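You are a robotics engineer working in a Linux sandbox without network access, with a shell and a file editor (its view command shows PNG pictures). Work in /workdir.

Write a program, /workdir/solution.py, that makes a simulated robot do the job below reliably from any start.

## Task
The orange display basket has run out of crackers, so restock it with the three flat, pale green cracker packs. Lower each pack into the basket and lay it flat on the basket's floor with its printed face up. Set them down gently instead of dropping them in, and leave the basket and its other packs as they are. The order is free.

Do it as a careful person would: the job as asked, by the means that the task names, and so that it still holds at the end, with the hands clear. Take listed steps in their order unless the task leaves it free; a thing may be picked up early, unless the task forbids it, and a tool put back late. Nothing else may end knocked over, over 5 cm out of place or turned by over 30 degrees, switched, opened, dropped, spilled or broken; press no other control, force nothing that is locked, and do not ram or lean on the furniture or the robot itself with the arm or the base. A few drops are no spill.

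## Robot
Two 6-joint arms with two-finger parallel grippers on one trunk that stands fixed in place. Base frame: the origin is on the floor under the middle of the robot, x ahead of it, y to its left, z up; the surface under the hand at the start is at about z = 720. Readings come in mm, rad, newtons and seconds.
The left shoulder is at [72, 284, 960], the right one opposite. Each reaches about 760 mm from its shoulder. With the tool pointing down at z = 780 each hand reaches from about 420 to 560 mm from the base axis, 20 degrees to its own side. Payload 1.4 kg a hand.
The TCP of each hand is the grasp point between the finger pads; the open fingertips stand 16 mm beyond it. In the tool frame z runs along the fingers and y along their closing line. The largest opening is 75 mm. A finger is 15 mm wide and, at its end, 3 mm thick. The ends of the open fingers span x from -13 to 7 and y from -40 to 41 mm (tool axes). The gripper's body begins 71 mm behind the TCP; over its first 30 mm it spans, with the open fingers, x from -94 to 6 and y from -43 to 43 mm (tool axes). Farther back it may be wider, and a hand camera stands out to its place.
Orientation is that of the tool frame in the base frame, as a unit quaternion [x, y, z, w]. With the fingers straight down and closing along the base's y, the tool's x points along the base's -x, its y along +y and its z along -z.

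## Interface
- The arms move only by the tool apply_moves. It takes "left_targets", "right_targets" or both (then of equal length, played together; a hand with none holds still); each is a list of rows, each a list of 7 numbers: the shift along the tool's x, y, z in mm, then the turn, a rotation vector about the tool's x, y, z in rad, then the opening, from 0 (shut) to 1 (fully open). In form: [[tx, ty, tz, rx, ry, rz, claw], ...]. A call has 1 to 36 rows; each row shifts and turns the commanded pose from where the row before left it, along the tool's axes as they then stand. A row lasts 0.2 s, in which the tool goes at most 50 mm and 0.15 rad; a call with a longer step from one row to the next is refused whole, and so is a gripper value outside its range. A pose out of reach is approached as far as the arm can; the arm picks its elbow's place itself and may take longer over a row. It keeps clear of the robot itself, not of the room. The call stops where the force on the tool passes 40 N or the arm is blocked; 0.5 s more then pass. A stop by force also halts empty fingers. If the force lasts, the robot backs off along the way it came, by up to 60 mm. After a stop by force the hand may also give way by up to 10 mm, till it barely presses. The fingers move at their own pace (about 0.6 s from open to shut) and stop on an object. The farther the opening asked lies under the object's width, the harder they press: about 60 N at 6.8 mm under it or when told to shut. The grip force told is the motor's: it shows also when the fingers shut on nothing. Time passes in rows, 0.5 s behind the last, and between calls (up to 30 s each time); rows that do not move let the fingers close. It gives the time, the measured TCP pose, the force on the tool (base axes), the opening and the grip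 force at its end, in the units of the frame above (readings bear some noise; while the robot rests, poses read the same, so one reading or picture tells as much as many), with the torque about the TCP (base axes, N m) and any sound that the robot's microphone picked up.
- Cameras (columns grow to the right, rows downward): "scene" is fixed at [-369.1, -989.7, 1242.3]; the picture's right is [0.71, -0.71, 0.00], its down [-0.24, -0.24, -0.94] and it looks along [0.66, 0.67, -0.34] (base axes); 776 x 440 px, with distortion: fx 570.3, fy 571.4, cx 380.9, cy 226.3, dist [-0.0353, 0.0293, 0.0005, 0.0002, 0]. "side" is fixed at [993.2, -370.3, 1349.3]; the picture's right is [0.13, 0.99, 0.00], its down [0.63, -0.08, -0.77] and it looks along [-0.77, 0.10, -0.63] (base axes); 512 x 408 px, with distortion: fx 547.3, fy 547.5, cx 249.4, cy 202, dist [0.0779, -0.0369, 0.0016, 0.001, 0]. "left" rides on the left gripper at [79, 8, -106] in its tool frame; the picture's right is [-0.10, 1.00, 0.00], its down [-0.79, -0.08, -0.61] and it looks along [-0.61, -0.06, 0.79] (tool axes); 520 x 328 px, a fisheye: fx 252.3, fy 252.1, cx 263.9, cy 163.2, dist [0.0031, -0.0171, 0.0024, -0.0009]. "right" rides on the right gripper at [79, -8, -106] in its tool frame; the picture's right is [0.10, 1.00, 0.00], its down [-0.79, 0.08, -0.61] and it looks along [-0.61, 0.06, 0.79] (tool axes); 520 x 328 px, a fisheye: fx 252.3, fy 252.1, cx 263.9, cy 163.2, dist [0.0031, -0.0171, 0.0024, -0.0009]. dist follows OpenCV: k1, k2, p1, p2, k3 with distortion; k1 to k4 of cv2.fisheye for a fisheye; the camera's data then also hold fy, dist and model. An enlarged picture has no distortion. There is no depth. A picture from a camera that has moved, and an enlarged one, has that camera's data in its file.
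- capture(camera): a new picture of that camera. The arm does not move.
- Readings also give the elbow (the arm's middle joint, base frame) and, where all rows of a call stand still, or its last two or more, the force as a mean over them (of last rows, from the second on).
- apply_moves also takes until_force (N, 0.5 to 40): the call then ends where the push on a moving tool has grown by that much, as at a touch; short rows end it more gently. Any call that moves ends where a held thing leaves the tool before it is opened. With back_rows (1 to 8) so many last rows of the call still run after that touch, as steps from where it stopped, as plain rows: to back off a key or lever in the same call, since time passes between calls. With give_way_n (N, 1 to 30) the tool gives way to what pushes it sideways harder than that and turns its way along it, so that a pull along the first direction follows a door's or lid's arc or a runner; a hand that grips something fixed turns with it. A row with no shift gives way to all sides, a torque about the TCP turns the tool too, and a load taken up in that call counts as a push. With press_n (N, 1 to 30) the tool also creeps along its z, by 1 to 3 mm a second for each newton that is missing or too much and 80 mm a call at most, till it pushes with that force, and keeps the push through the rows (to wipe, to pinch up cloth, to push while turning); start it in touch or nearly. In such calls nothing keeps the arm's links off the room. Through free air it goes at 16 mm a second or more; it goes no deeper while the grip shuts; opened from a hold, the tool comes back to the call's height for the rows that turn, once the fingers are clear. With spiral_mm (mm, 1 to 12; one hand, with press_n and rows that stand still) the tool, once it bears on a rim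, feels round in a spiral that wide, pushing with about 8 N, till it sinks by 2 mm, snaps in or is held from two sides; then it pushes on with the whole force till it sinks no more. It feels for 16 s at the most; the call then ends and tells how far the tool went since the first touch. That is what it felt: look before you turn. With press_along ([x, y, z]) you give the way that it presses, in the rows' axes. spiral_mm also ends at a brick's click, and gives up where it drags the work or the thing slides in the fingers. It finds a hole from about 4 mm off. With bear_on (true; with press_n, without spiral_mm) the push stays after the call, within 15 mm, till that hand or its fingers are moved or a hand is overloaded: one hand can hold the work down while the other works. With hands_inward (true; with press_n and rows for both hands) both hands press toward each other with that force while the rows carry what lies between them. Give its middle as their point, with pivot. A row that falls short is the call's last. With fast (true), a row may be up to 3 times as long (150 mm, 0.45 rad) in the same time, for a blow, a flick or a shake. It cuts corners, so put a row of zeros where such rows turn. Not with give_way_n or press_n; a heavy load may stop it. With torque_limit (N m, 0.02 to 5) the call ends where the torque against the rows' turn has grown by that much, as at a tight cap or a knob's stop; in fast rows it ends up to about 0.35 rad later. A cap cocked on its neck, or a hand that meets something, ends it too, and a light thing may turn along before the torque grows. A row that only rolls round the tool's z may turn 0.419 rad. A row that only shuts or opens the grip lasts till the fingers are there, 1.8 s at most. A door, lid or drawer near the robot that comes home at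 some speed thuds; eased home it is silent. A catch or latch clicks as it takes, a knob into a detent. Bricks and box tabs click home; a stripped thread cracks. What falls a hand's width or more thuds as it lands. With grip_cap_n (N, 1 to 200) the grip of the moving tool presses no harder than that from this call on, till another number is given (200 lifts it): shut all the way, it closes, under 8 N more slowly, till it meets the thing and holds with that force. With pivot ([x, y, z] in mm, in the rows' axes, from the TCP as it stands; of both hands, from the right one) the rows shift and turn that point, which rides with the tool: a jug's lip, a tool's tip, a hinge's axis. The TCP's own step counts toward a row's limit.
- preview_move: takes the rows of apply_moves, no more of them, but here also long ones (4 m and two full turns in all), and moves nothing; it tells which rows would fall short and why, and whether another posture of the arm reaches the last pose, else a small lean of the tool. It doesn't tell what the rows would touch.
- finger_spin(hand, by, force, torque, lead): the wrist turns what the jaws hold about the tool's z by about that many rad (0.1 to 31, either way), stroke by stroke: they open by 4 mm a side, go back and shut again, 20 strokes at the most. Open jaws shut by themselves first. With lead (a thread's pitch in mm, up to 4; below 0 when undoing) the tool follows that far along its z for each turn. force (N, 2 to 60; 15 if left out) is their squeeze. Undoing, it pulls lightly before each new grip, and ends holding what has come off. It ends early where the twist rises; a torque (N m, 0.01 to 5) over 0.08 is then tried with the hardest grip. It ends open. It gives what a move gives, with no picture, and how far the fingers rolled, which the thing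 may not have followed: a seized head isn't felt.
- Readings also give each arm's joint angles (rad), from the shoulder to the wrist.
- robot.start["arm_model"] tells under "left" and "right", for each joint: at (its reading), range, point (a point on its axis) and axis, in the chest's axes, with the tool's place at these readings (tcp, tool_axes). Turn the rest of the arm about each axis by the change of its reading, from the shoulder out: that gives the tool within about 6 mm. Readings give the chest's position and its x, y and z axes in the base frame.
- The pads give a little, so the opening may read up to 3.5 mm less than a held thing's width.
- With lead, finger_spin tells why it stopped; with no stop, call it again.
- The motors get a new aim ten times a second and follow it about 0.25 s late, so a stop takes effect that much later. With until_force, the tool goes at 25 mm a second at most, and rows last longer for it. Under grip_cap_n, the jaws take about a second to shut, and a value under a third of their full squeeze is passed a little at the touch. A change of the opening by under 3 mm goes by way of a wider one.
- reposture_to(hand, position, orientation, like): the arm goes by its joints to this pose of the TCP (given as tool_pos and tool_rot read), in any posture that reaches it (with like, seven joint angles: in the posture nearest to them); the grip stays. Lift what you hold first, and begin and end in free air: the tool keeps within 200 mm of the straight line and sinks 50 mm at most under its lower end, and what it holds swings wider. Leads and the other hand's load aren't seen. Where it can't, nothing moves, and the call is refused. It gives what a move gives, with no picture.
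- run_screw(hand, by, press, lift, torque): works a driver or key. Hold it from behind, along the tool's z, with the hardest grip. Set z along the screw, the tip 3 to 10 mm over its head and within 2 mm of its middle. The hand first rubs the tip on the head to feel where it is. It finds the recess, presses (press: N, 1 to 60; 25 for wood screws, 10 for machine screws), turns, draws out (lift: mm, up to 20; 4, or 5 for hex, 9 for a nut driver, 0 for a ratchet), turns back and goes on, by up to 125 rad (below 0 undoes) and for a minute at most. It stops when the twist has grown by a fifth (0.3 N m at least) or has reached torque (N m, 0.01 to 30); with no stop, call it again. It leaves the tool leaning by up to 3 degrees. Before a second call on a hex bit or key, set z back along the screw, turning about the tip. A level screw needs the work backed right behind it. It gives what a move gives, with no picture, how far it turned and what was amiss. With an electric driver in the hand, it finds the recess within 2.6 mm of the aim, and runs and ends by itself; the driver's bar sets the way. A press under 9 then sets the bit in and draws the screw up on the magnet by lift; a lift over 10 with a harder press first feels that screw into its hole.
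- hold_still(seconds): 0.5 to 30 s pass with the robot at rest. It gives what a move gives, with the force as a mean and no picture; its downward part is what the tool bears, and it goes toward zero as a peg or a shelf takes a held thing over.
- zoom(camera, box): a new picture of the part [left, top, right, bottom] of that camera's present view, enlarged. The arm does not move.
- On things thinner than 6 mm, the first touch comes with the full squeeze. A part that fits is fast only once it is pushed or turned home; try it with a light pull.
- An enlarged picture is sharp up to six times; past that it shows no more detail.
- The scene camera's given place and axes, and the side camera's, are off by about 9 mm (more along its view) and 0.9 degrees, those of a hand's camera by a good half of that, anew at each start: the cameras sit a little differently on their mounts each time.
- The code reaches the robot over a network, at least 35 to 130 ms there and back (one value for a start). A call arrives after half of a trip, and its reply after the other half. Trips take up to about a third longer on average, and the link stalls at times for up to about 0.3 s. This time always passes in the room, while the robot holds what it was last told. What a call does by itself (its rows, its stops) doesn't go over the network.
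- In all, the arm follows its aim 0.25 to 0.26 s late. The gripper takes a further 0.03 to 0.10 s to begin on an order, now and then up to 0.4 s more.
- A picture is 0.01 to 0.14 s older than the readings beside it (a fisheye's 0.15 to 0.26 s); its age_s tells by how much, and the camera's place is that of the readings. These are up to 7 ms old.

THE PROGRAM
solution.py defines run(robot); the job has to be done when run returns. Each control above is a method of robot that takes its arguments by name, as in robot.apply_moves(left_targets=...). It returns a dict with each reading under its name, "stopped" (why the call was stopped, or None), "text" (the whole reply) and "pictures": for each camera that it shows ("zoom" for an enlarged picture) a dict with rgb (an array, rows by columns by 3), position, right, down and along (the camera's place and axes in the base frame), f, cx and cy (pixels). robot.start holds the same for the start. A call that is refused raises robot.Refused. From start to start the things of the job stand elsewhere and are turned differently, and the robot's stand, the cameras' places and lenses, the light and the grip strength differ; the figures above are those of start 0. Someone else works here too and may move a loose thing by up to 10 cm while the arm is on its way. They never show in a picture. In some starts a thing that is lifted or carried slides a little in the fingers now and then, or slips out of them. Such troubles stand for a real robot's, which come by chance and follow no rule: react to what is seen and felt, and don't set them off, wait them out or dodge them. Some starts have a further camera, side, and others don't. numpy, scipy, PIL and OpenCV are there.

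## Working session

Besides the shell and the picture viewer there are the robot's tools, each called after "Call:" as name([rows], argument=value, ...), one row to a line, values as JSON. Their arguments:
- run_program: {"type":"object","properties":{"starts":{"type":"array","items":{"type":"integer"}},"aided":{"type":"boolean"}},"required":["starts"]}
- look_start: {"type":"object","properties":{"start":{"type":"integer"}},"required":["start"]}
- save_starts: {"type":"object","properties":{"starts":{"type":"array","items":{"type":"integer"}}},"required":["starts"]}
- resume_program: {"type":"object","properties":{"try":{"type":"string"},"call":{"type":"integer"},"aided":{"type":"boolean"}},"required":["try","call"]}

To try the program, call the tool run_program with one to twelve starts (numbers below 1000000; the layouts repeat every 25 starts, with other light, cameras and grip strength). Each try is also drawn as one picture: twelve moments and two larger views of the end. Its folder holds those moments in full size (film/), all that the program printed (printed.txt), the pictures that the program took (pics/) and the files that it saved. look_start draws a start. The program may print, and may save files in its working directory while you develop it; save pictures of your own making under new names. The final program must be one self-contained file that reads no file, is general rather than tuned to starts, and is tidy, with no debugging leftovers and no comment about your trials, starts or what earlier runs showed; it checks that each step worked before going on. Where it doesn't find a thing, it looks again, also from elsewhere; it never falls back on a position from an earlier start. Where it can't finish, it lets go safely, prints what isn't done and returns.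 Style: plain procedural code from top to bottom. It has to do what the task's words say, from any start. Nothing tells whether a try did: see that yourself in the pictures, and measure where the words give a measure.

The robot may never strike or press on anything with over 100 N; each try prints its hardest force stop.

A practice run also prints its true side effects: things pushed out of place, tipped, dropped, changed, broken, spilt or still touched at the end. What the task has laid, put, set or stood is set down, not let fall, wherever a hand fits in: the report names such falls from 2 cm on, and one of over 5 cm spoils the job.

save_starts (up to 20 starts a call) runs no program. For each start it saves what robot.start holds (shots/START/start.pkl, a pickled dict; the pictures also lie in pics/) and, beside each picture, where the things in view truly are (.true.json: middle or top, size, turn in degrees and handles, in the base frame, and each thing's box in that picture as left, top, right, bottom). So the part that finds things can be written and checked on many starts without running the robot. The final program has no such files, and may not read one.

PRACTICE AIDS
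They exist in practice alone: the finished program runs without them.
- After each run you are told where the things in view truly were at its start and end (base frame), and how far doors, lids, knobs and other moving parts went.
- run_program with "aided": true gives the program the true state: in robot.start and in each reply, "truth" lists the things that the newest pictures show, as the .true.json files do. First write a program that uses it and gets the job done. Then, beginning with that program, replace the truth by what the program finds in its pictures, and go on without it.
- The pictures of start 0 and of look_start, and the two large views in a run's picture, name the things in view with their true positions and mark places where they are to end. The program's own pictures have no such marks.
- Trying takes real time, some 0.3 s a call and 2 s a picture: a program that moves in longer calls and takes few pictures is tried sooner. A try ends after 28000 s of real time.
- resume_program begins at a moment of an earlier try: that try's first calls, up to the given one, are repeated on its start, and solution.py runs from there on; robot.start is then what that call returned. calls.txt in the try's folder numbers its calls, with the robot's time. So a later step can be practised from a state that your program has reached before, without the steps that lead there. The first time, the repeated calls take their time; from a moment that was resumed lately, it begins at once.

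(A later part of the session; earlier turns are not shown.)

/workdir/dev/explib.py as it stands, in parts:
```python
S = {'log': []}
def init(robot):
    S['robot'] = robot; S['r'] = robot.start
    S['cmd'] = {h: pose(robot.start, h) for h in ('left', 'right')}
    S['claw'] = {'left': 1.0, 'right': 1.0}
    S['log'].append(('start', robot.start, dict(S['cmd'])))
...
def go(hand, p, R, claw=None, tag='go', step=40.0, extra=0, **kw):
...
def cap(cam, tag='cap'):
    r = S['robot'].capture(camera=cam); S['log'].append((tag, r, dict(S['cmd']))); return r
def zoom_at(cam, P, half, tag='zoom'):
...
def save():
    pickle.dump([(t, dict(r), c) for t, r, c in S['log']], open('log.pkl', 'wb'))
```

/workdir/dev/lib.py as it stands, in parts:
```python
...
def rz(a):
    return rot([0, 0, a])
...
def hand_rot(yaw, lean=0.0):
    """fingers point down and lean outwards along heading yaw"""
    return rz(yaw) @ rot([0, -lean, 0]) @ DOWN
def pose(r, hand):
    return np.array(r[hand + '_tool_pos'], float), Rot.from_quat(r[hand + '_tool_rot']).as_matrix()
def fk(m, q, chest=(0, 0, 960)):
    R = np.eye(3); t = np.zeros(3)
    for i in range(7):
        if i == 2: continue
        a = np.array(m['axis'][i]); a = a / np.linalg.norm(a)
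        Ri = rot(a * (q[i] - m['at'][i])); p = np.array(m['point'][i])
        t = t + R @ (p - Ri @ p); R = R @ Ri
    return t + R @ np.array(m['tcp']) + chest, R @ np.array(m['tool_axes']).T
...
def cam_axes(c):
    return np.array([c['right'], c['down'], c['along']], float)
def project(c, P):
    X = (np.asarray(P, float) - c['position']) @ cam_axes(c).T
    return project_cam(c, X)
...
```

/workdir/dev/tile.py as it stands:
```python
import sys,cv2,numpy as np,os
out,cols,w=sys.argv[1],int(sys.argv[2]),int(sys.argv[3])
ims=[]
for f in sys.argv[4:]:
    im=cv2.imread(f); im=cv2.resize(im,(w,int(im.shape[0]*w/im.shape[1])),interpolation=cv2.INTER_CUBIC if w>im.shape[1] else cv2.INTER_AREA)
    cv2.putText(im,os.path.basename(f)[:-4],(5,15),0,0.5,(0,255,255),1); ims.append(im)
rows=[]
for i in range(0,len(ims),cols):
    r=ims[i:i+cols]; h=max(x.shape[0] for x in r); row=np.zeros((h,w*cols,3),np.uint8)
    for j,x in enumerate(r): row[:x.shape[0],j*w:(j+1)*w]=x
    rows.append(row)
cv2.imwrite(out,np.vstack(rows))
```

View /workdir/dev/a.png

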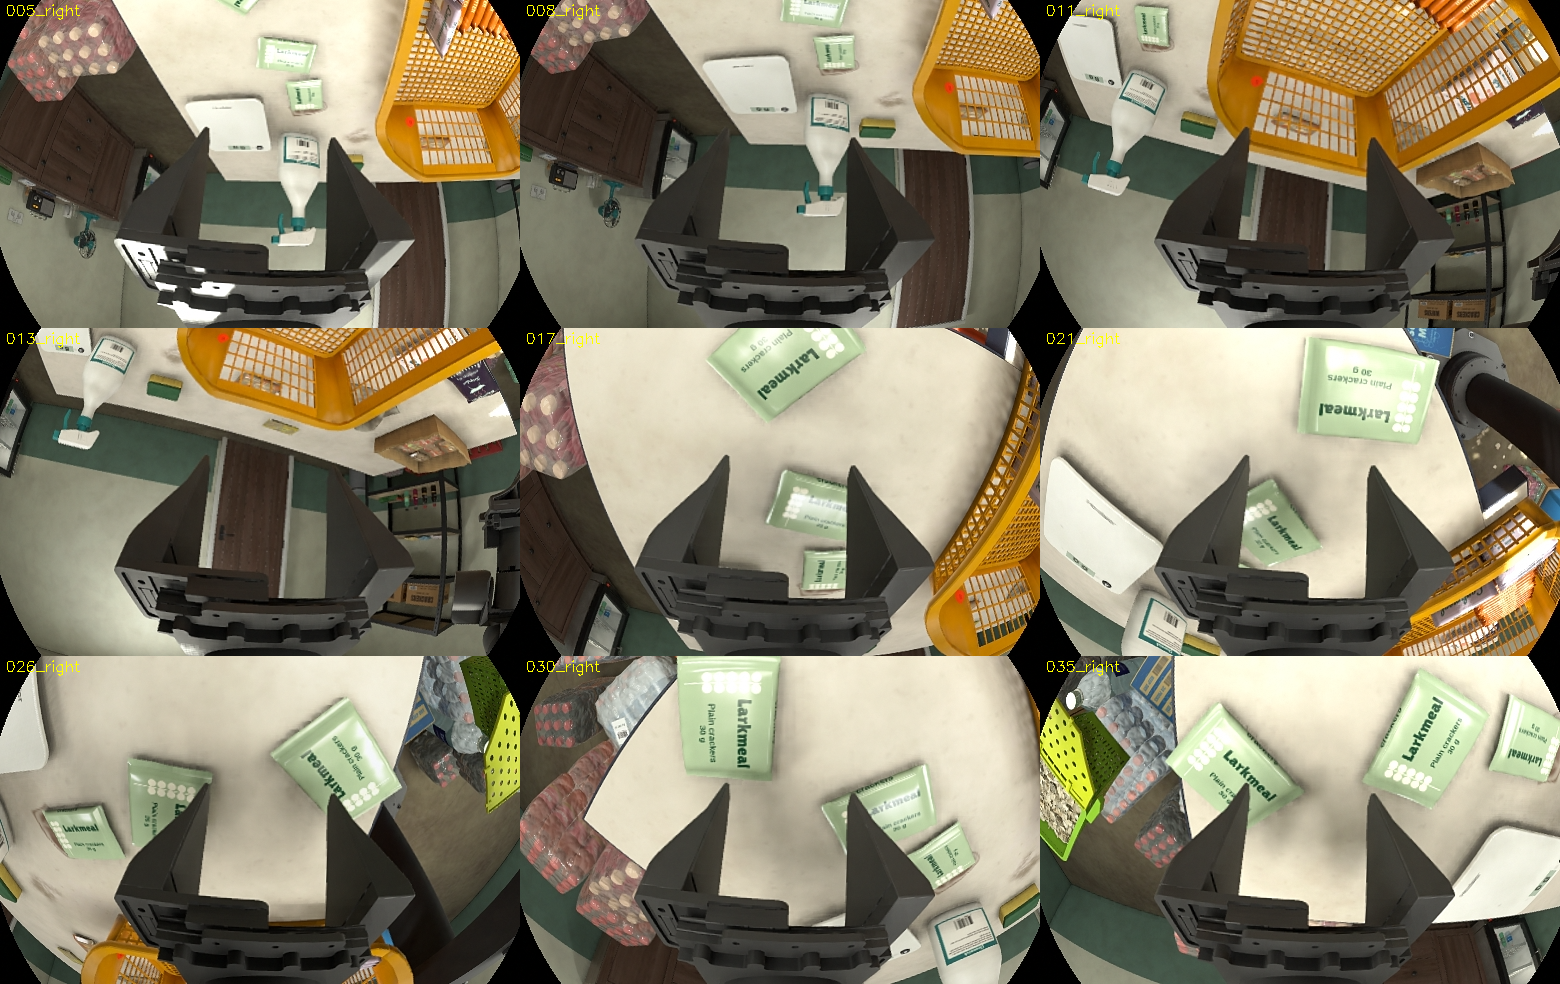

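View /workdir/dev/b.png

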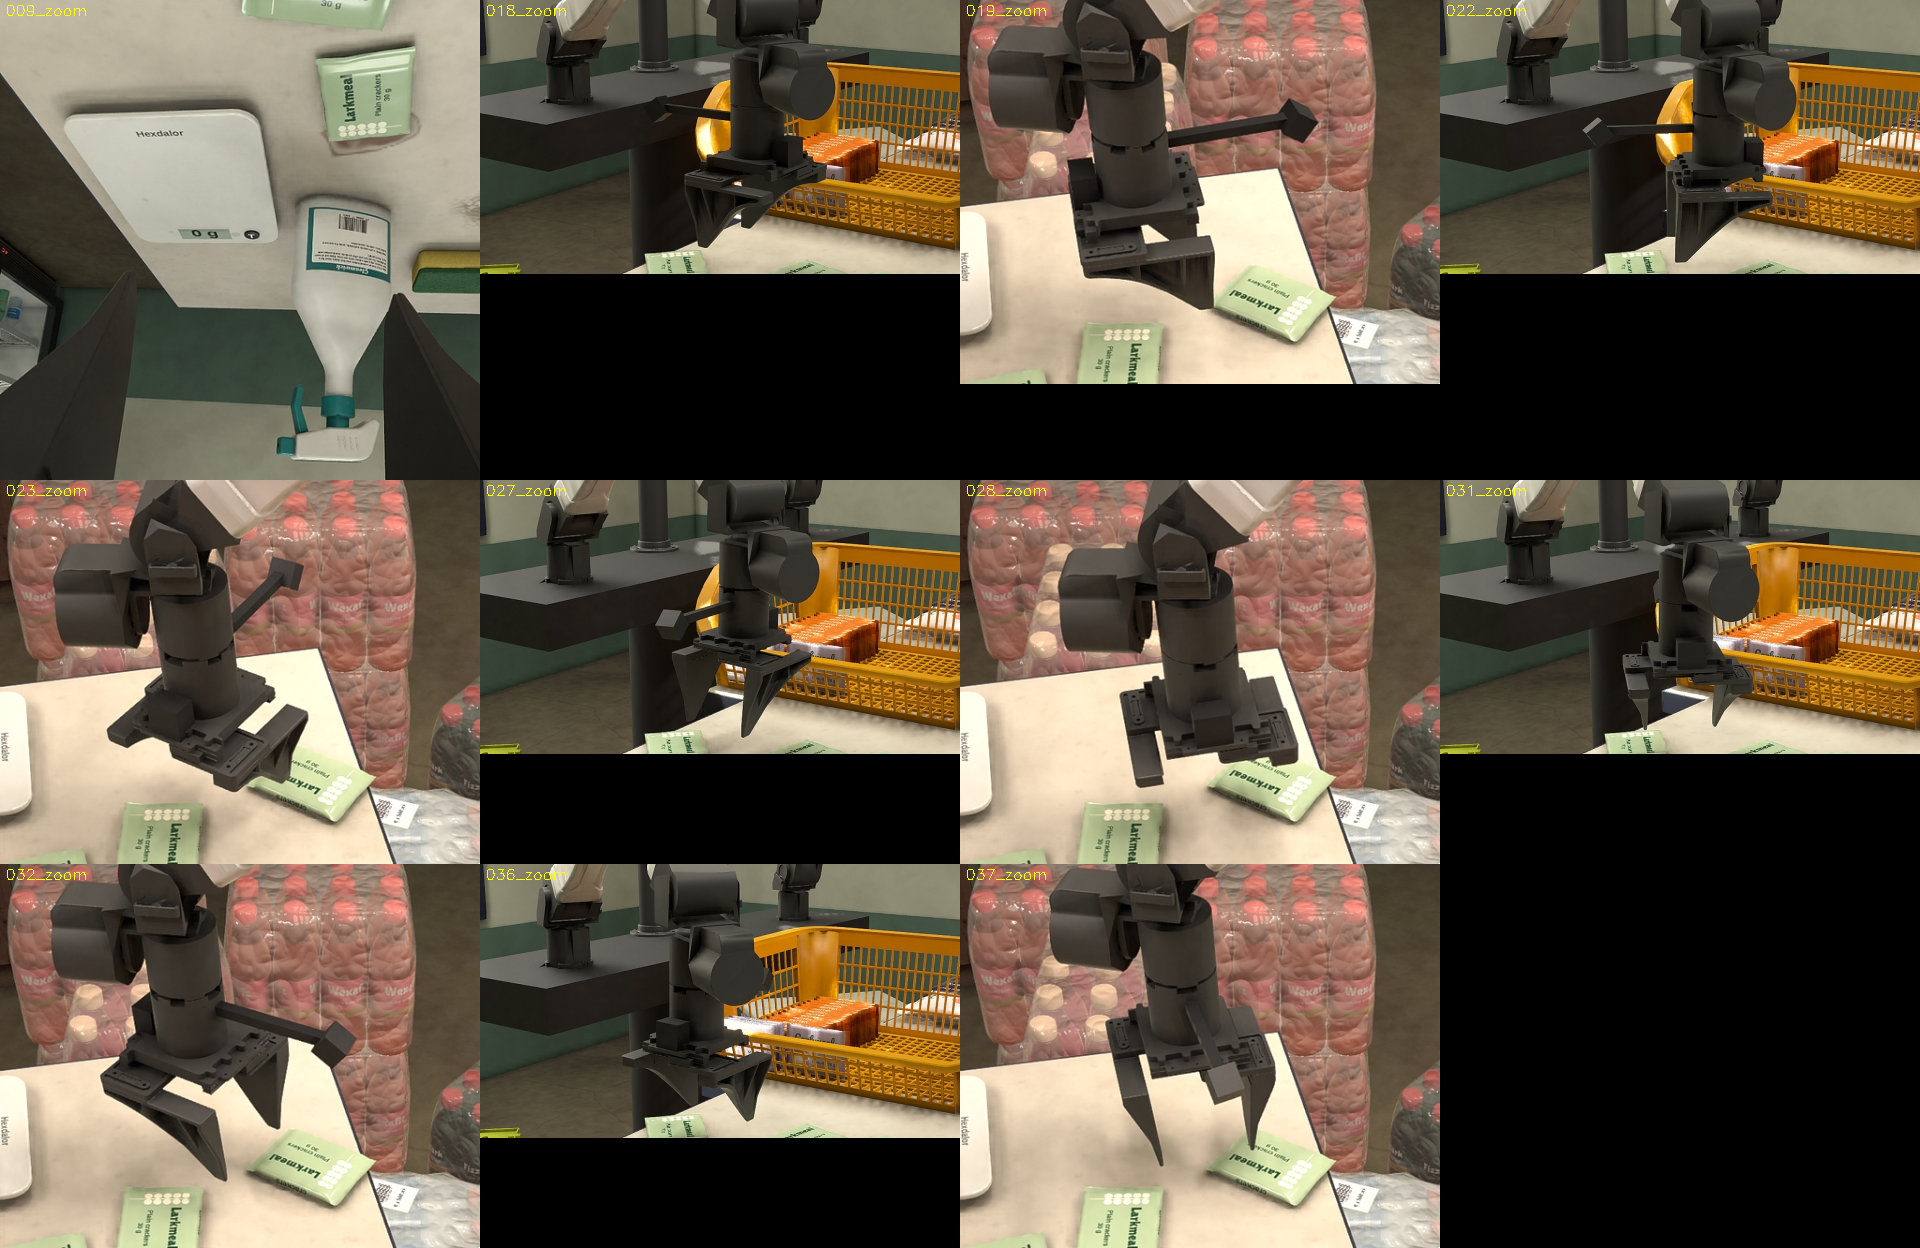

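```bash
cd /workdir && cat > dev/v1.py <<'E'
from lib import *
L=pickle.load(open('../runs/003_start6/log.pkl','rb'))
packs=[(410,-463,-44),(549,-415,79),(655,-381,-174)]
def corners(x,y,a,l=46,w=34,z=725.5):
    return np.array([[l,w,0],[l,-w,0],[-l,-w,0],[-l,w,0]])@rz(np.radians(a)).T+[x,y,z]
ims=[]
last=None
for tag,r,cmd in L:
    if 'right_tool_pos' in r: last=r
    if 'right' in r['pictures']:
        c=r['pictures']['right']
        xs,ys=np.meshgrid(np.arange(300,750,1.0),np.arange(-250,-600,-1.0))
        uv=project(c,np.stack([xs,ys,xs*0+725.5],-1)).astype(np.float32)
        im=cv2.remap(c['rgb'][:,:,::-1],uv[...,0],uv[...,1],cv2.INTER_LINEAR)
        for p in packs:
            k=corners(*p); cv2.polylines(im,[np.int32(np.c_[k[:,0]-300,-250-k[:,1]]*16)],True,(0,0,255),1,cv2.LINE_AA,4)
        ims.append(im)
        p,R=pose(last,'right'); print(R.T@(c['position']-p), (cam_axes(c)@R).ravel(), fk(L[0][1]['arm_model']['right'],last['right_joint angles'])[0]-p, last['right_joint angles'])
ims=[ims[i] for i in (0,1,2,3,5,6,7,8,9)]
cv2.imwrite('a.png',np.vstack([np.hstack(ims[i:i+3]) for i in (0,3,6)]))
E
cd dev && python3 v1.py
```

```text
[  78.9    -8.46 -106.05] [ 0.1   1.   -0.   -0.79  0.08 -0.61 -0.61  0.06  0.79] [-0.08 -0.01 -0.18] [0.021, -0.091, 0.0, 1.782, 1.45, 1.566, 0.021]
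[  78.5    -8.42 -105.98] [ 0.1   1.   -0.   -0.79  0.08 -0.61 -0.61  0.06  0.79] [0.21 0.08 0.15] [-0.351, 0.044, 0.0, 1.799, 0.796, 1.501, -0.134]
[  78.92   -8.56 -105.59] [ 0.1   1.   -0.   -0.79  0.08 -0.61 -0.61  0.06  0.79] [0.36 0.54 0.58] [-0.321, 0.099, 0.0, 1.803, 0.593, 1.499, -0.098]
[  78.95   -8.26 -106.11] [ 0.1   1.   -0.   -0.79  0.08 -0.61 -0.61  0.06  0.79] [-0.42  0.13 -0.02] [0.36, 0.257, 0.0, 1.491, 0.89, 1.552, -0.038]
[  79.1    -8.57 -105.97] [ 0.1   1.    0.   -0.79  0.08 -0.61 -0.61  0.06  0.79] [-0.07  0.26  0.2 ] [0.36, 0.171, 0.0, 1.274, 1.002, 1.548, -0.037]
[  78.88   -8.54 -106.24] [ 0.1   1.   -0.   -0.79  0.08 -0.61 -0.61  0.06  0.79] [0.08 0.14 0.29] [-0.332, 0.988, 0.0, 1.133, 1.004, 1.567, -0.328]
[  79.12   -8.82 -106.84] [ 0.1   1.    0.   -0.79  0.08 -0.61 -0.61  0.06  0.79] [-0.12  0.37  0.19] [-0.286, 0.93, 0.0, 1.306, 0.923, 1.571, -1.075]
[  80.35   -8.46 -106.48] [ 0.1   1.    0.   -0.79  0.08 -0.61 -0.61  0.06  0.79] [-0.23 -0.09  0.02] [-0.278, 0.808, 0.0, 1.532, 0.819, 1.571, -1.836]
[  78.63   -7.53 -105.95] [ 0.1   1.   -0.   -0.79  0.08 -0.61 -0.61  0.06  0.79] [ 0.1   0.03 -0.26] [-0.408, 1.007, 0.0, 1.152, 0.995, 1.571, 0.384]
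[  78.76   -6.73 -106.02] [ 0.1   1.    0.   -0.79  0.08 -0.61 -0.61  0.06  0.79] [ 0.46 -0.53 -0.03] [-0.459, 0.92, 0.0, 1.319, 0.911, 1.571, 1.105]
```

View /workdir/dev/a.png

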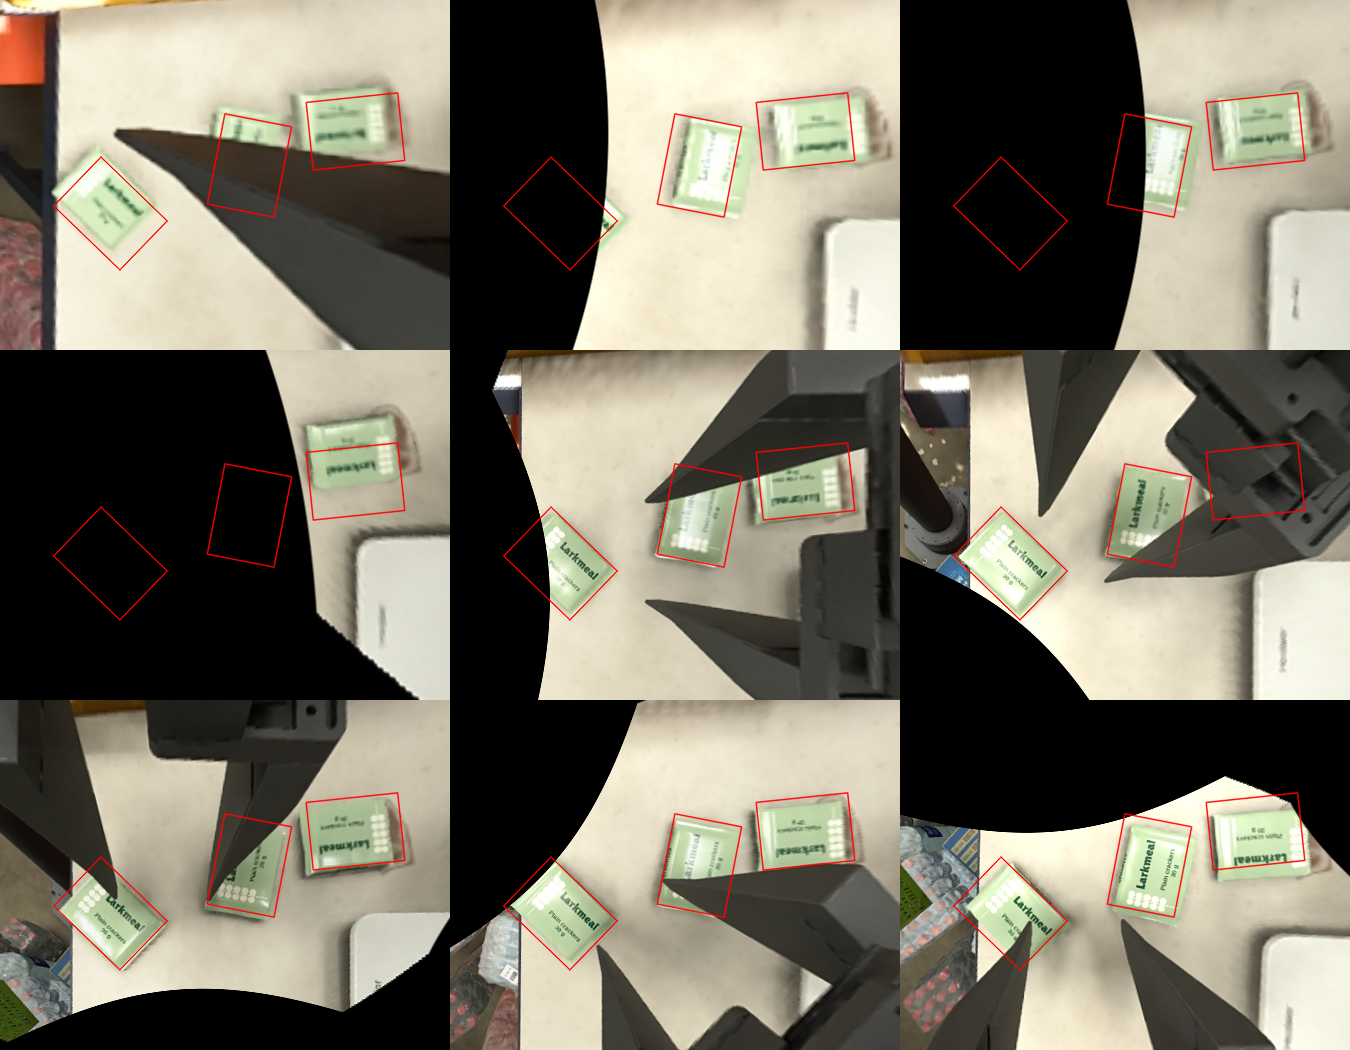

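```bash
cd /workdir && cat > dev/e2.py <<'E'
def zr(box, tag='zr'):
    r = S['robot'].zoom(camera='right', box=box); S['log'].append((tag, r, dict(S['cmd'])))
    c = r['pictures']['zoom']; print(box, c['rgb'].shape, c['f'], c['cx'], c['cy'])
def run(robot):
    init(robot)
    try:
        p, R = S['cmd']['left']
        r = go('left', [p[0], p[1], 1000], R)
        go('left', [330, 200, 1020], hand_rot(-0.4))
        P = np.array([410, -463, 725.]); R = hand_rot(np.radians(-44), 0)
        zoom_at('scene', P, 50); zoom_at('side', P, 50)
        zoom_at('scene', [549,-415,725], 50); zoom_at('scene', [655,-381,725], 50)
        go('right', P + [0, 0, 200], R)
        cap('right')
        go('right', P + [0, 0, 70], R)
        cap('right'); zr([160, 0, 370, 200])
        go('right', P + [0, 0, 35], R, step=10)
        cap('right'); zr([160, 20, 370, 230]); zr([180, 100, 240, 160]); zr([300, 110, 360, 170])
        for k in range(3):
            e = pose(S['r'], 'right')[0] - P
            go('right', S['cmd']['right'][0] - [e[0], e[1], 0], R, step=10)
        cap('right')
        for k in range(9):
            go('right', S['cmd']['right'][0] - [0, 0, 5], R, step=5, extra=2, tag='down')
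            if k > 2:
                zr([160, 20, 370, 230]); zoom_at('scene', P, 60)
        go('right', S['cmd']['right'][0] + [0, 0, 8], R, step=5, extra=2, tag='up')
        go('right', S['cmd']['right'][0], R, claw=0.0, extra=2, tag='close', grip_cap_n=15)
        zr([160, 20, 370, 230]); zoom_at('scene', P, 60); zoom_at('side', P, 60)
        go('right', S['cmd']['right'][0] + [0, 0, 60], R, step=10, extra=2, tag='lift')
        zr([160, 20, 370, 230]); zoom_at('scene', P+[0,0,50], 60); zoom_at('side', P+[0,0,50], 60)
        go('right', S['cmd']['right'][0] - [0, 0, 80], R, step=5, tag='lower', until_force=5)
        print(S['r']['text'])
        zoom_at('scene', P, 60)
        go('right', S['cmd']['right'][0], R, tag='still')
        go('right', S['cmd']['right'][0], R, claw=1.0, tag='open')
        go('right', S['cmd']['right'][0] + [0, 0, 80], R, step=10, tag='lift')
        cap('right')
    finally:
        save()
E
cat dev/lib.py dev/explib.py dev/e2.py > solution.py
```

```text
(no output)
```

Call:
run_program(starts=[6], aided=true)

```text
start 6: the program ran to its end; ended at 32 s after 56 calls; force stops 0; side effects: none; picture: runs/004_start6/film.png
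truly, at the start (base frame, mm): cracker pack middle [410.0, -463.0, 725.0], turned -44.0 degrees; orange display basket top [470.0, -81.0, 726.0], turned 4.0 degrees; cracker pack middle [549.0, -415.0, 725.0], turned 79.0 degrees; cracker pack middle [655.0, -381.0, 725.0], turned -174.0 degrees; sandwich biscuit pack middle [355.0, 18.0, 753.0], turned 2.0 degrees; sandwich biscuit pack middle [359.0, 3.0, 753.0], turned 2.0 degrees; sandwich biscuit pack middle [358.0, -13.0, 753.0], turned 2.0 degrees; sandwich biscuit pack middle [357.0, -28.0, 753.0], turned 2.0 degrees; sandwich biscuit pack middle [358.0, -44.0, 753.0], turned 2.0 degrees; sandwich biscuit pack middle [356.0, -60.0, 753.0], turned 2.0 degrees; sandwich biscuit pack middle [358.0, -75.0, 753.0], turned 3.0 degrees; sandwich biscuit pack middle [363.0, -91.0, 753.0], turned 2.0 degrees; sandwich biscuit pack middle [364.0, -106.0, 753.0], turned 3.0 degrees; sandwich biscuit pack middle [361.0, -122.0, 753.0], turned 2.0 degrees; sandwich biscuit pack middle [364.0, -137.0, 753.0], turned 2.0 degrees; sandwich biscuit pack middle [363.0, -153.0, 753.0], turned 2.0 degrees
truly, at the end (base frame, mm): cracker pack middle [413.0, -460.0, 725.0], turned -43.0 degrees; orange display basket top [470.0, -81.0, 726.0], turned 4.0 degrees; cracker pack middle [549.0, -415.0, 725.0], turned 79.0 degrees; cracker pack middle [655.0, -381.0, 725.0], turned -174.0 degrees; tea biscuit pack middle [336.0, -226.0, 759.0], turned 4.0 degrees; tea biscuit pack middle [335.0, -214.0, 759.0], turned 4.0 degrees; tea biscuit pack middle [429.0, -195.0, 759.0], turned 4.0 degrees; tea biscuit pack middle [334.0, -202.0, 759.0], turned 4.0 degrees; sandwich biscuit pack middle [374.0, -184.0, 753.0], turned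 2.0 degrees; crisp bag middle [455.0, 209.0, 741.0], turned -89.0 degrees; sandwich biscuit pack middle [378.0, -168.0, 753.0], turned 2.0 degrees; sandwich biscuit pack middle [363.0, -153.0, 753.0], turned 2.0 degrees; sandwich biscuit pack middle [355.0, 18.0, 753.0], turned 2.0 degrees; crisp bag middle [417.0, 358.0, 741.0], turned 3.0 degrees; sandwich biscuit pack middle [359.0, 3.0, 753.0], turned 2.0 degrees; sandwich biscuit pack middle [364.0, -137.0, 753.0], turned 2.0 degrees
err [ 2.4 -0.6 11.4] rot [-0.26 -0.64  0.31] F [-2.7, 1.3, 5.0] w 74.9 0.1 None
[160, 20, 370, 230] (520, 520, 3) 516.0 256.7 363.1
down t 20.0 pos [ 413.7 -464.2  736.2] err [ 2.6 -0.3 16.2] rot [-0.15 -0.68  0.46] F [-3.6, 2.7, 8.3] w 74.9 0.0 None
[160, 20, 370, 230] (520, 520, 3) 516.0 256.7 363.1
down t 21.3 pos [ 413.6 -464.3  735.8] err [ 2.5 -0.4 20.8] rot [-0.15 -0.68  0.31] F [-5.2, 2.0, 9.8] w 74.7 0.1 None
[160, 20, 370, 230] (520, 520, 3) 516.0 256.7 363.1
up t 22.7 pos [ 413.7 -464.3  736.2] err [ 2.6 -0.4 13.2] rot [-0.15 -0.68  0.31] F [-4.5, 2.2, 7.1] w 74.9 0.0 None
close t 24.5 pos [ 415.  -463.2  736.1] err [ 3.9  0.7 13.1] rot [ 0.17 -0.81  0.21] F [-0.8, 1.8, 7.0] w 67.0 14.5 None
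[160, 20, 370, 230] (520, 520, 3) 516.0 256.7 363.1
lift t 26.8 pos [ 406.9 -460.9  774.6] err [-4.2  3.  -8.4] rot [ 0.85  0.89 -0.05] F [-0.3, 0.5, -3.2] w 67.0 14.3 None
[160, 20, 370, 230] (520, 520, 3) 516.0 256.7 363.1
lower t 28.3 pos [ 411.6 -462.9  772.3] err [ 0.5  1.  69.3] rot [ 0.28 -0.24 -0.05] F [1.0, -0.3, -0.1] w 67.0 14.2 stopped in row 4 (right hand): the force on the tool changed by as much as was asked; the commanded pose now lies on the row's line, as far along as the tool got
time: 28.3
left_tool_pos: [331.0, 200.3, 1018.8]
left_tool_rot: [0.198, 0.98, 0.003, 0.0]
left_force: [0.2, 0.2, -0.7]
left_ft_torque: [-0.01, -0.01, 0.0]
left_width: 75.2
left_grasp_force: 0.1
left_joint angles: [0.363, 0.248, 0.0, 1.391, 1.504, 1.578, -0.035]
left_elbow: [141.4, 269.1, 1212.8]
right_tool_pos: [411.6, -462.9, 772.3]
right_tool_rot: [0.375, 0.927, 0.003, 0.001]
right_force: [1.0, -0.3, -0.1]
right_ft_torque: [0.03, -0.04, 0.02]
right_width: 67.0
right_grasp_force: 14.2
right_joint angles: [-0.469, 0.815, 0.0, 1.531, 0.794, 1.564, 0.298]
right_elbow: [248.4, -400.0, 1144.0]
right joints allow a turn about the tool's z of: [1.745, -2.443]
chest position: [-0.1, 0.1, 960.2]
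chest axes: [[1.0, 0.0, 0.0], [0.0, 1.0, 0.0], [0.0, 0.0, 1.0]]
stopped in row 4 (right hand): the force on the tool changed by as much as was asked; the commanded pose now lies on the row's line, as far along as the tool got
still t 29.1 pos [ 411.2 -462.9  772.4] err [ 0.1  1.  69.4] rot [ 0.32 -0.13 -0.05] F [-2.5, 2.0, -0.8] w 67.0 14.5 None
open t 30.3 pos [ 411.8 -463.2  772.5] err [ 0.7  0.7 69.5] rot [ 0.06 -0.15 -0.05] F [1.3, -0.6, 0.5] w 74.9 0.0 None
lift t 32.4 pos [ 409.3 -461.5  846. ] err [-1.8  2.4 63. ] rot [ 0.56  0.76 -0.05] F [-0.2, 1.5, -3.0] w 74.9 0.1 None
```

```bash
cd /workdir && head -32 runs/004_start6/printed.txt | cut -c1-170; ls runs/004_start6/pics/*zoom.png | wc -l;  python3 dev/tile.py dev/b.png 4 480 $(ls runs/004_start6/pics/*zoom*.png | sed -n '1,8p;21,26p')
```

```text
go t 1.0 pos [271.8   1.  999.8] err [-1.9  2.2 -0.2] rot [-0.23 -0.23 -0.12] F [-2.5, 5.0, -4.1] w 75.2 0.2 None
go t 2.8 pos [ 331.8  200.1 1019. ] err [ 1.8  0.1 -1. ] rot [ 0.45 -0.09  0.19] F [7.1, -5.2, 3.1] w 75.2 0.1 None
go t 5.0 pos [ 408.9 -461.6  924.4] err [-1.1  1.4 -0.6] rot [-0.17 -0.43  0.67] F [-7.3, 4.0, -2.6] w 75.0 0.2 None
go t 6.4 pos [ 413.7 -464.4  800.8] err [ 3.7 -1.4  5.8] rot [-0.39 -0.96  0.67] F [-0.4, 1.0, 3.0] w 75.0 0.1 None
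[160, 0, 370, 200] (520, 520, 3) 493.2 256.7 423.8
go t 7.8 pos [ 413.8 -464.1  764.9] err [ 3.8 -1.1  4.9] rot [-0.3  -0.74  0.46] F [5.0, -2.9, 0.2] w 75.0 0.0 None
[160, 20, 370, 230] (520, 520, 3) 516.0 256.7 363.1
[180, 100, 240, 160] (520, 520, 3) 1939.9 694.7 530.5
[300, 110, 360, 170] (520, 520, 3) 1939.9 -274.5 451.0
go t 8.8 pos [ 406.6 -461.4  760.6] err [0.4 0.5 0.6] rot [0.   0.   0.42] F [3.4, -1.1, -0.1] w 75.0 0.0 None
go t 9.5 pos [ 408.5 -462.6  761.7] err [-1.1  0.9  1.7] rot [-0.09 -0.21  0.31] F [-5.1, 3.2, 1.3] w 75.0 0.1 None
go t 10.3 pos [ 411.1 -463.2  763.2] err [0.  0.7 3.2] rot [-0.17 -0.43  0.42] F [-4.1, 2.5, 1.2] w 75.0 0.0 None
down t 11.5 pos [ 410.8 -463.1  758.9] err [-0.3  0.8  3.9] rot [-0.13 -0.32  0.31] F [-1.6, 0.9, 1.1] w 75.0 0.1 None
down t 12.6 pos [ 410.9 -463.6  753.9] err [-0.2  0.3  3.9] rot [-0.09 -0.21  0.31] F [-1.9, 0.9, 1.1] w 75.0 0.0 None
down t 13.8 pos [ 411.1 -463.4  749.6] err [0.  0.5 4.6] rot [-0.09 -0.21  0.31] F [-2.6, 1.3, 1.3] w 75.0 0.0 None
down t 14.9 pos [ 411.3 -463.4  743.3] err [0.2 0.5 3.3] rot [-0.09 -0.21  0.31] F [-3.1, 1.1, 1.9] w 75.0 0.1 None
[160, 20, 370, 230] (520, 520, 3) 516.0 256.7 363.1
down t 16.2 pos [ 413.6 -464.3  740. ] err [ 2.5 -0.4  5. ] rot [-0.26 -0.64  0.42] F [-0.5, 0.1, 1.3] w 75.0 0.1 None
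[160, 20, 370, 230] (520, 520, 3) 516.0 256.7 363.1
down t 17.5 pos [ 413.5 -464.5  736.8] err [ 2.4 -0.6  6.8] rot [-0.26 -0.64  0.31] F [-2.5, 1.0, 3.9] w 74.9 0.1 None
[160, 20, 370, 230] (520, 520, 3) 516.0 256.7 363.1
down t 18.7 pos [ 413.5 -464.5  736.4] err [ 2.4 -0.6 11.4] rot [-0.26 -0.64  0.31] F [-2.7, 1.3, 5.0] w 74.9 0.1 None
[160, 20, 370, 230] (520, 520, 3) 516.0 256.7 363.1
down t 20.0 pos [ 413.7 -464.2  736.2] err [ 2.6 -0.3 16.2] rot [-0.15 -0.68  0.46] F [-3.6, 2.7, 8.3] w 74.9 0.0 None
[160, 20, 370, 230] (520, 520, 3) 516.0 256.7 363.1
down t 21.3 pos [ 413.6 -464.3  735.8] err [ 2.5 -0.4 20.8] rot [-0.15 -0.68  0.31] F [-5.2, 2.0, 9.8] w 74.7 0.1 None
[160, 20, 370, 230] (520, 520, 3) 516.0 256.7 363.1
up t 22.7 pos [ 413.7 -464.3  736.2] err [ 2.6 -0.4 13.2] rot [-0.15 -0.68  0.31] F [-4.5, 2.2, 7.1] w 74.9 0.0 None
close t 24.5 pos [ 415.  -463.2  736.1] err [ 3.9  0.7 13.1] rot [ 0.17 -0.81  0.21] F [-0.8, 1.8, 7.0] w 67.0 14.5 None
[160, 20, 370, 230] (520, 520, 3) 516.0 256.7 363.1
lift t 26.8 pos [ 406.9 -460.9  774.6] err [-4.2  3.  -8.4] rot [ 0.85  0.89 -0.05] F [-0.3, 0.5, -3.2] w 67.0 14.3 None
[160, 20, 370, 230] (520, 520, 3) 516.0 256.7 363.1
27
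```

View /workdir/dev/b.png

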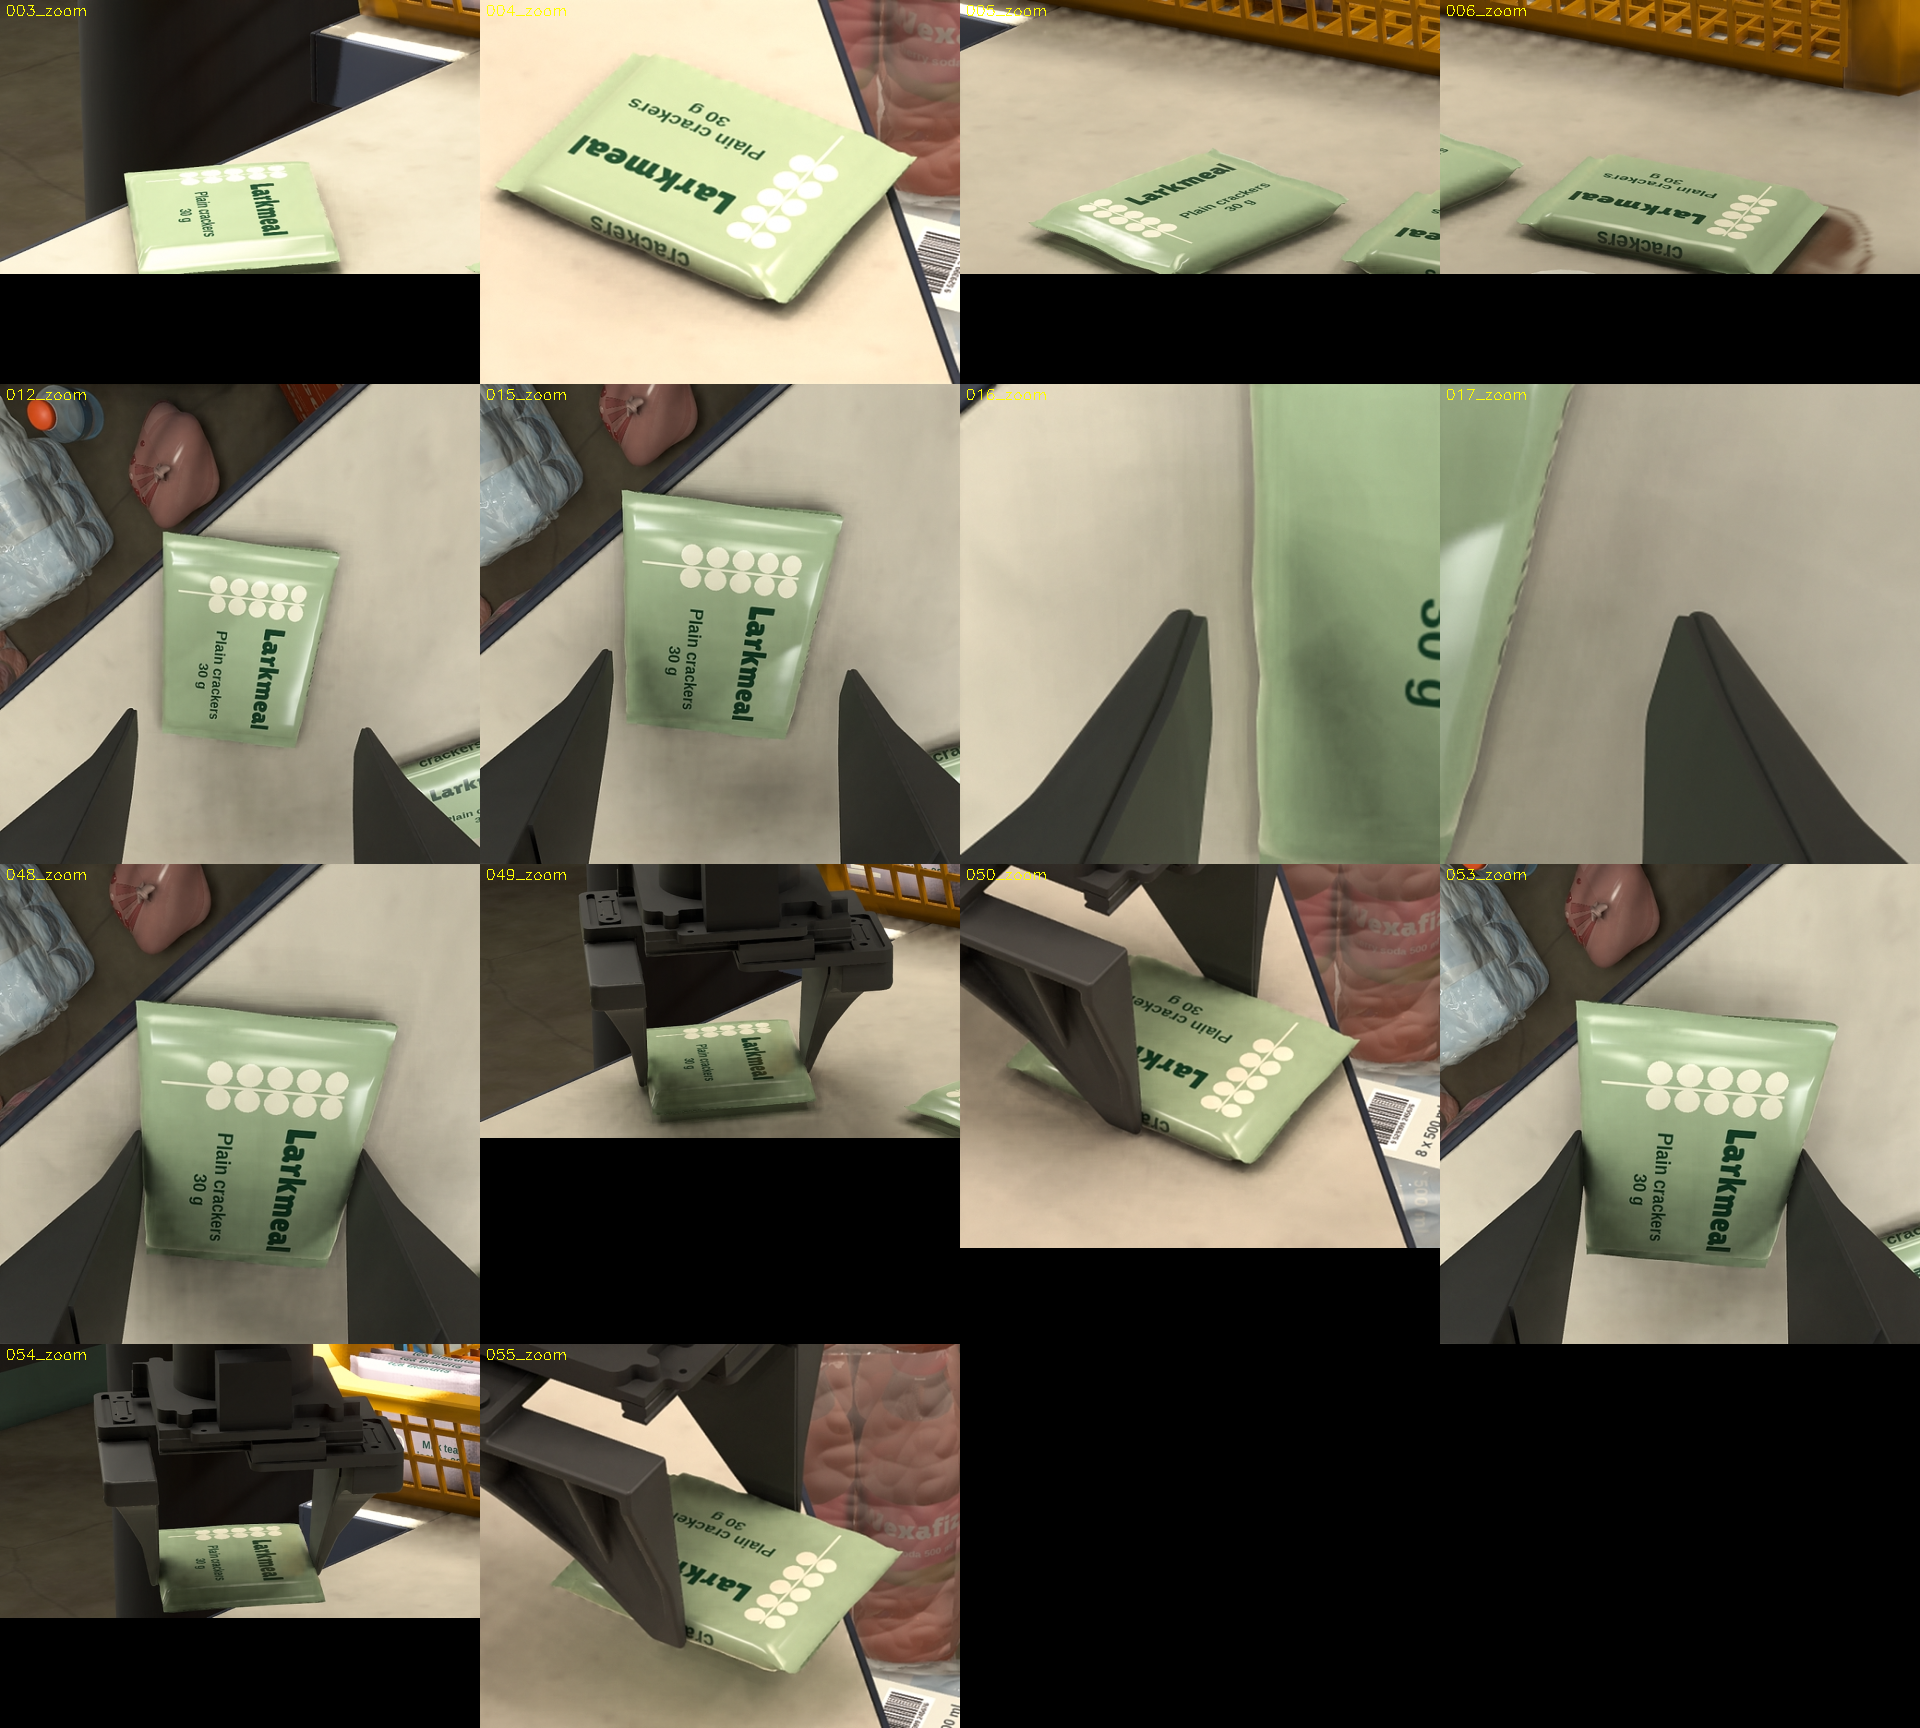

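```bash
cd /workdir
cat > dev/ik.py <<'E'
def arm_sizes(robot_start, hand='right'):
    m = robot_start['arm_model'][hand]
    P = np.array(m['point']); A = np.array(m['axis']); q = m['at']
    R = np.array(m['tool_axes']).T
    out = np.cross(A[1], [0, 0, 1.0])
    wrist = P[5] + A[5] * ((P[6] - P[5]) @ A[5])
    def slope(v): return np.arctan2(v[2], v @ out)
    upper, fore, link = P[3] - P[1], P[4] - P[3], wrist - P[4]
    return dict(base=np.array([P[0][0], P[0][1], P[1][2]]) + robot_start['chest position'], offset=(P[1] - P[0]) @ out,
                upper=np.linalg.norm(upper), fore=np.linalg.norm(fore), link=np.linalg.norm(link),
                wrist=R.T @ (wrist - m['tcp']),
                zero=[q[1] + slope(upper), q[3] + slope(fore) - slope(upper), q[4] + slope(R[:, 2]) - slope(fore)], range=np.array(m['range']))
def ik(a, p, R):
    w = p + R @ a['wrist'] - a['base']
    q1 = np.arctan2(w[1], w[0]); out = np.array([np.cos(q1), np.sin(q1), 0]); side = np.array([-out[1], out[0], 0])
    z = R[:, 2]; s4 = np.arctan2(z[2], z @ out)
    r = np.hypot(w[0], w[1]) - a['offset'] - a['link'] * np.cos(s4); h = w[2] - a['link'] * np.sin(s4)
    d = np.hypot(r, h); u, f = a['upper'], a['fore']
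    if d > u + f: return None
    s2 = np.arctan2(h, r) + np.arccos((u * u + d * d - f * f) / (2 * u * d))
    s3 = np.arctan2(h, r) - np.arccos((f * f + d * d - u * u) / (2 * f * d))
    n5 = -np.sin(s4) * out + [0, 0, np.cos(s4)]
    q6 = np.arctan2(n5 @ R[:, 1], -n5 @ R[:, 0])
    return np.array([q1, a['zero'][0] - s2, 0, a['zero'][1] - s3 + s2, a['zero'][2] - s4 + s3, np.pi / 2 - np.arcsin(z @ side), q6])
def reach(a, p, R, margin=0.05):
    q = ik(a, np.array(p, float), R)
    if q is None: return False
    k = [0, 1, 3, 4, 5, 6]
    return bool(np.all(q[k] > a['range'][k, 0] + margin) and np.all(q[k] < a['range'][k, 1] - margin) and q[3] > 0.6)
E
cd dev && cat lib.py ik.py > lib2.py && python3 - <<'E'
from lib2 import *
for s in (0,5,6,13):
    print(arm_sizes(pickle.load(open(f'../shots/{s}/start.pkl','rb'))).values().__repr__()[:260])
L=pickle.load(open('../runs/003_start6/log.pkl','rb'))
a=arm_sizes(L[0][1])
for tag,r,c in L:
    if 'right_tool_pos' in r: print((ik(a,*pose(r,'right'))-r['right_joint angles']).round(3)*100)
for x in (300,350,400,450,500,550):
    print(x,[max([z for z in range(800,1300,10) if reach(a,[x,y,z],hand_rot(h,l))]+[0]) for y,h,l in [(-440,0,0),(-440,0,.15),(-440,1.4,0),(-440,-1.57,0),(-100,0,0),(-100,0.5,0),(-100,0.5,0.15),(-200,1.57,0)]])
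print(L[0][1]['truth'] if not isinstance(L[0][1]['truth'],list) else L[0][1]['truth'][:2])
E
```

```text
dict_values([array([  60.1, -299.9,  960.1]), np.float64(20.00197000000001), np.float64(263.9957007225686), np.float64(252.2114390744401), np.float64(73.99902458759442), array([ -44.01,    0.02, -166.31]), [np.float64(1.5708044294313093), np.float64(0.24017871
dict_values([array([  60. , -300. ,  959.9]), np.float64(19.99358999999999), np.float64(264.0454885052952), np.float64(252.23031142192255), np.float64(74.01827786727631), array([ -44.  ,    0.05, -166.33]), [np.float64(1.5707490457449629), np.float64(0.2401460
dict_values([array([  59.9, -299.9,  960.2]), np.float64(20.00412), np.float64(263.98460182366694), np.float64(252.17888492100204), np.float64(74.0316644416344), array([ -43.99,   -0.  , -166.24]), [np.float64(1.5707164725494533), np.float64(0.2404266038259519
dict_values([array([  60. , -300. ,  959.9]), np.float64(19.953520000000022), np.float64(264.07366396518984), np.float64(252.2633148121224), np.float64(73.98624574021575), array([ -43.99,   -0.04, -166.32]), [np.float64(1.5704844882909497), np.float64(0.240298
[-0.1  0.1  0.  -0.1  0.  -0.1 -0.1]
[ 0.   0.1  0.  -0.1  0.  -0.1 -0.2]
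[-0.1  0.1  0.  -0.1  0.  -0.1 -0.1]
[-0.1 -0.1  0.   0.3 -0.3 -0.  -0.1]
[-0.   0.2  0.  -0.1  0.1  0.4  0.2]
[-0.1  0.1  0.  -0.  -0.2 -0.1 -0.1]
[-0.2 -0.   0.   0.2 -0.1 -0.2 -0. ]
[ 0.   0.1  0.   0.  -0.1 -0.2  0.1]
[ 0.   0.2  0.  -0.1 -0.   0.2  0. ]
[-0.2  0.2  0.  -0.3  0.  -0.2  0.1]
[ 0.   0.   0.   0.  -0.2 -0.  -0.1]
[-0.   0.2  0.  -0.4  0.4 -0.  -0.2]
[ 0.1 -0.1  0.   0.2 -0.1  0.1 -0.1]
300 [1010, 1050, 1020, 1020, 1010, 1000, 1040, 1020]
350 [1000, 1040, 1010, 1010, 990, 990, 1030, 1010]
400 [980, 1020, 1000, 990, 960, 960, 1010, 1000]
450 [940, 990, 980, 960, 920, 910, 970, 970]
500 [870, 950, 940, 920, 0, 0, 900, 930]
550 [0, 820, 860, 0, 0, 0, 0, 850]
[{'name': 'cracker pack', 'centre': [410.0, -463.0, 725.0], 'size': [92.0, 68.0, 11.0], 'yaw': -44.0, 'tilt': 0, 'foot_top_z': [720.0, 731.0]}, {'name': 'orange display basket', 'top': [470.0, -81.0, 726.0], 'size': [360.0, 250.0], 'yaw': 4.0}]
```

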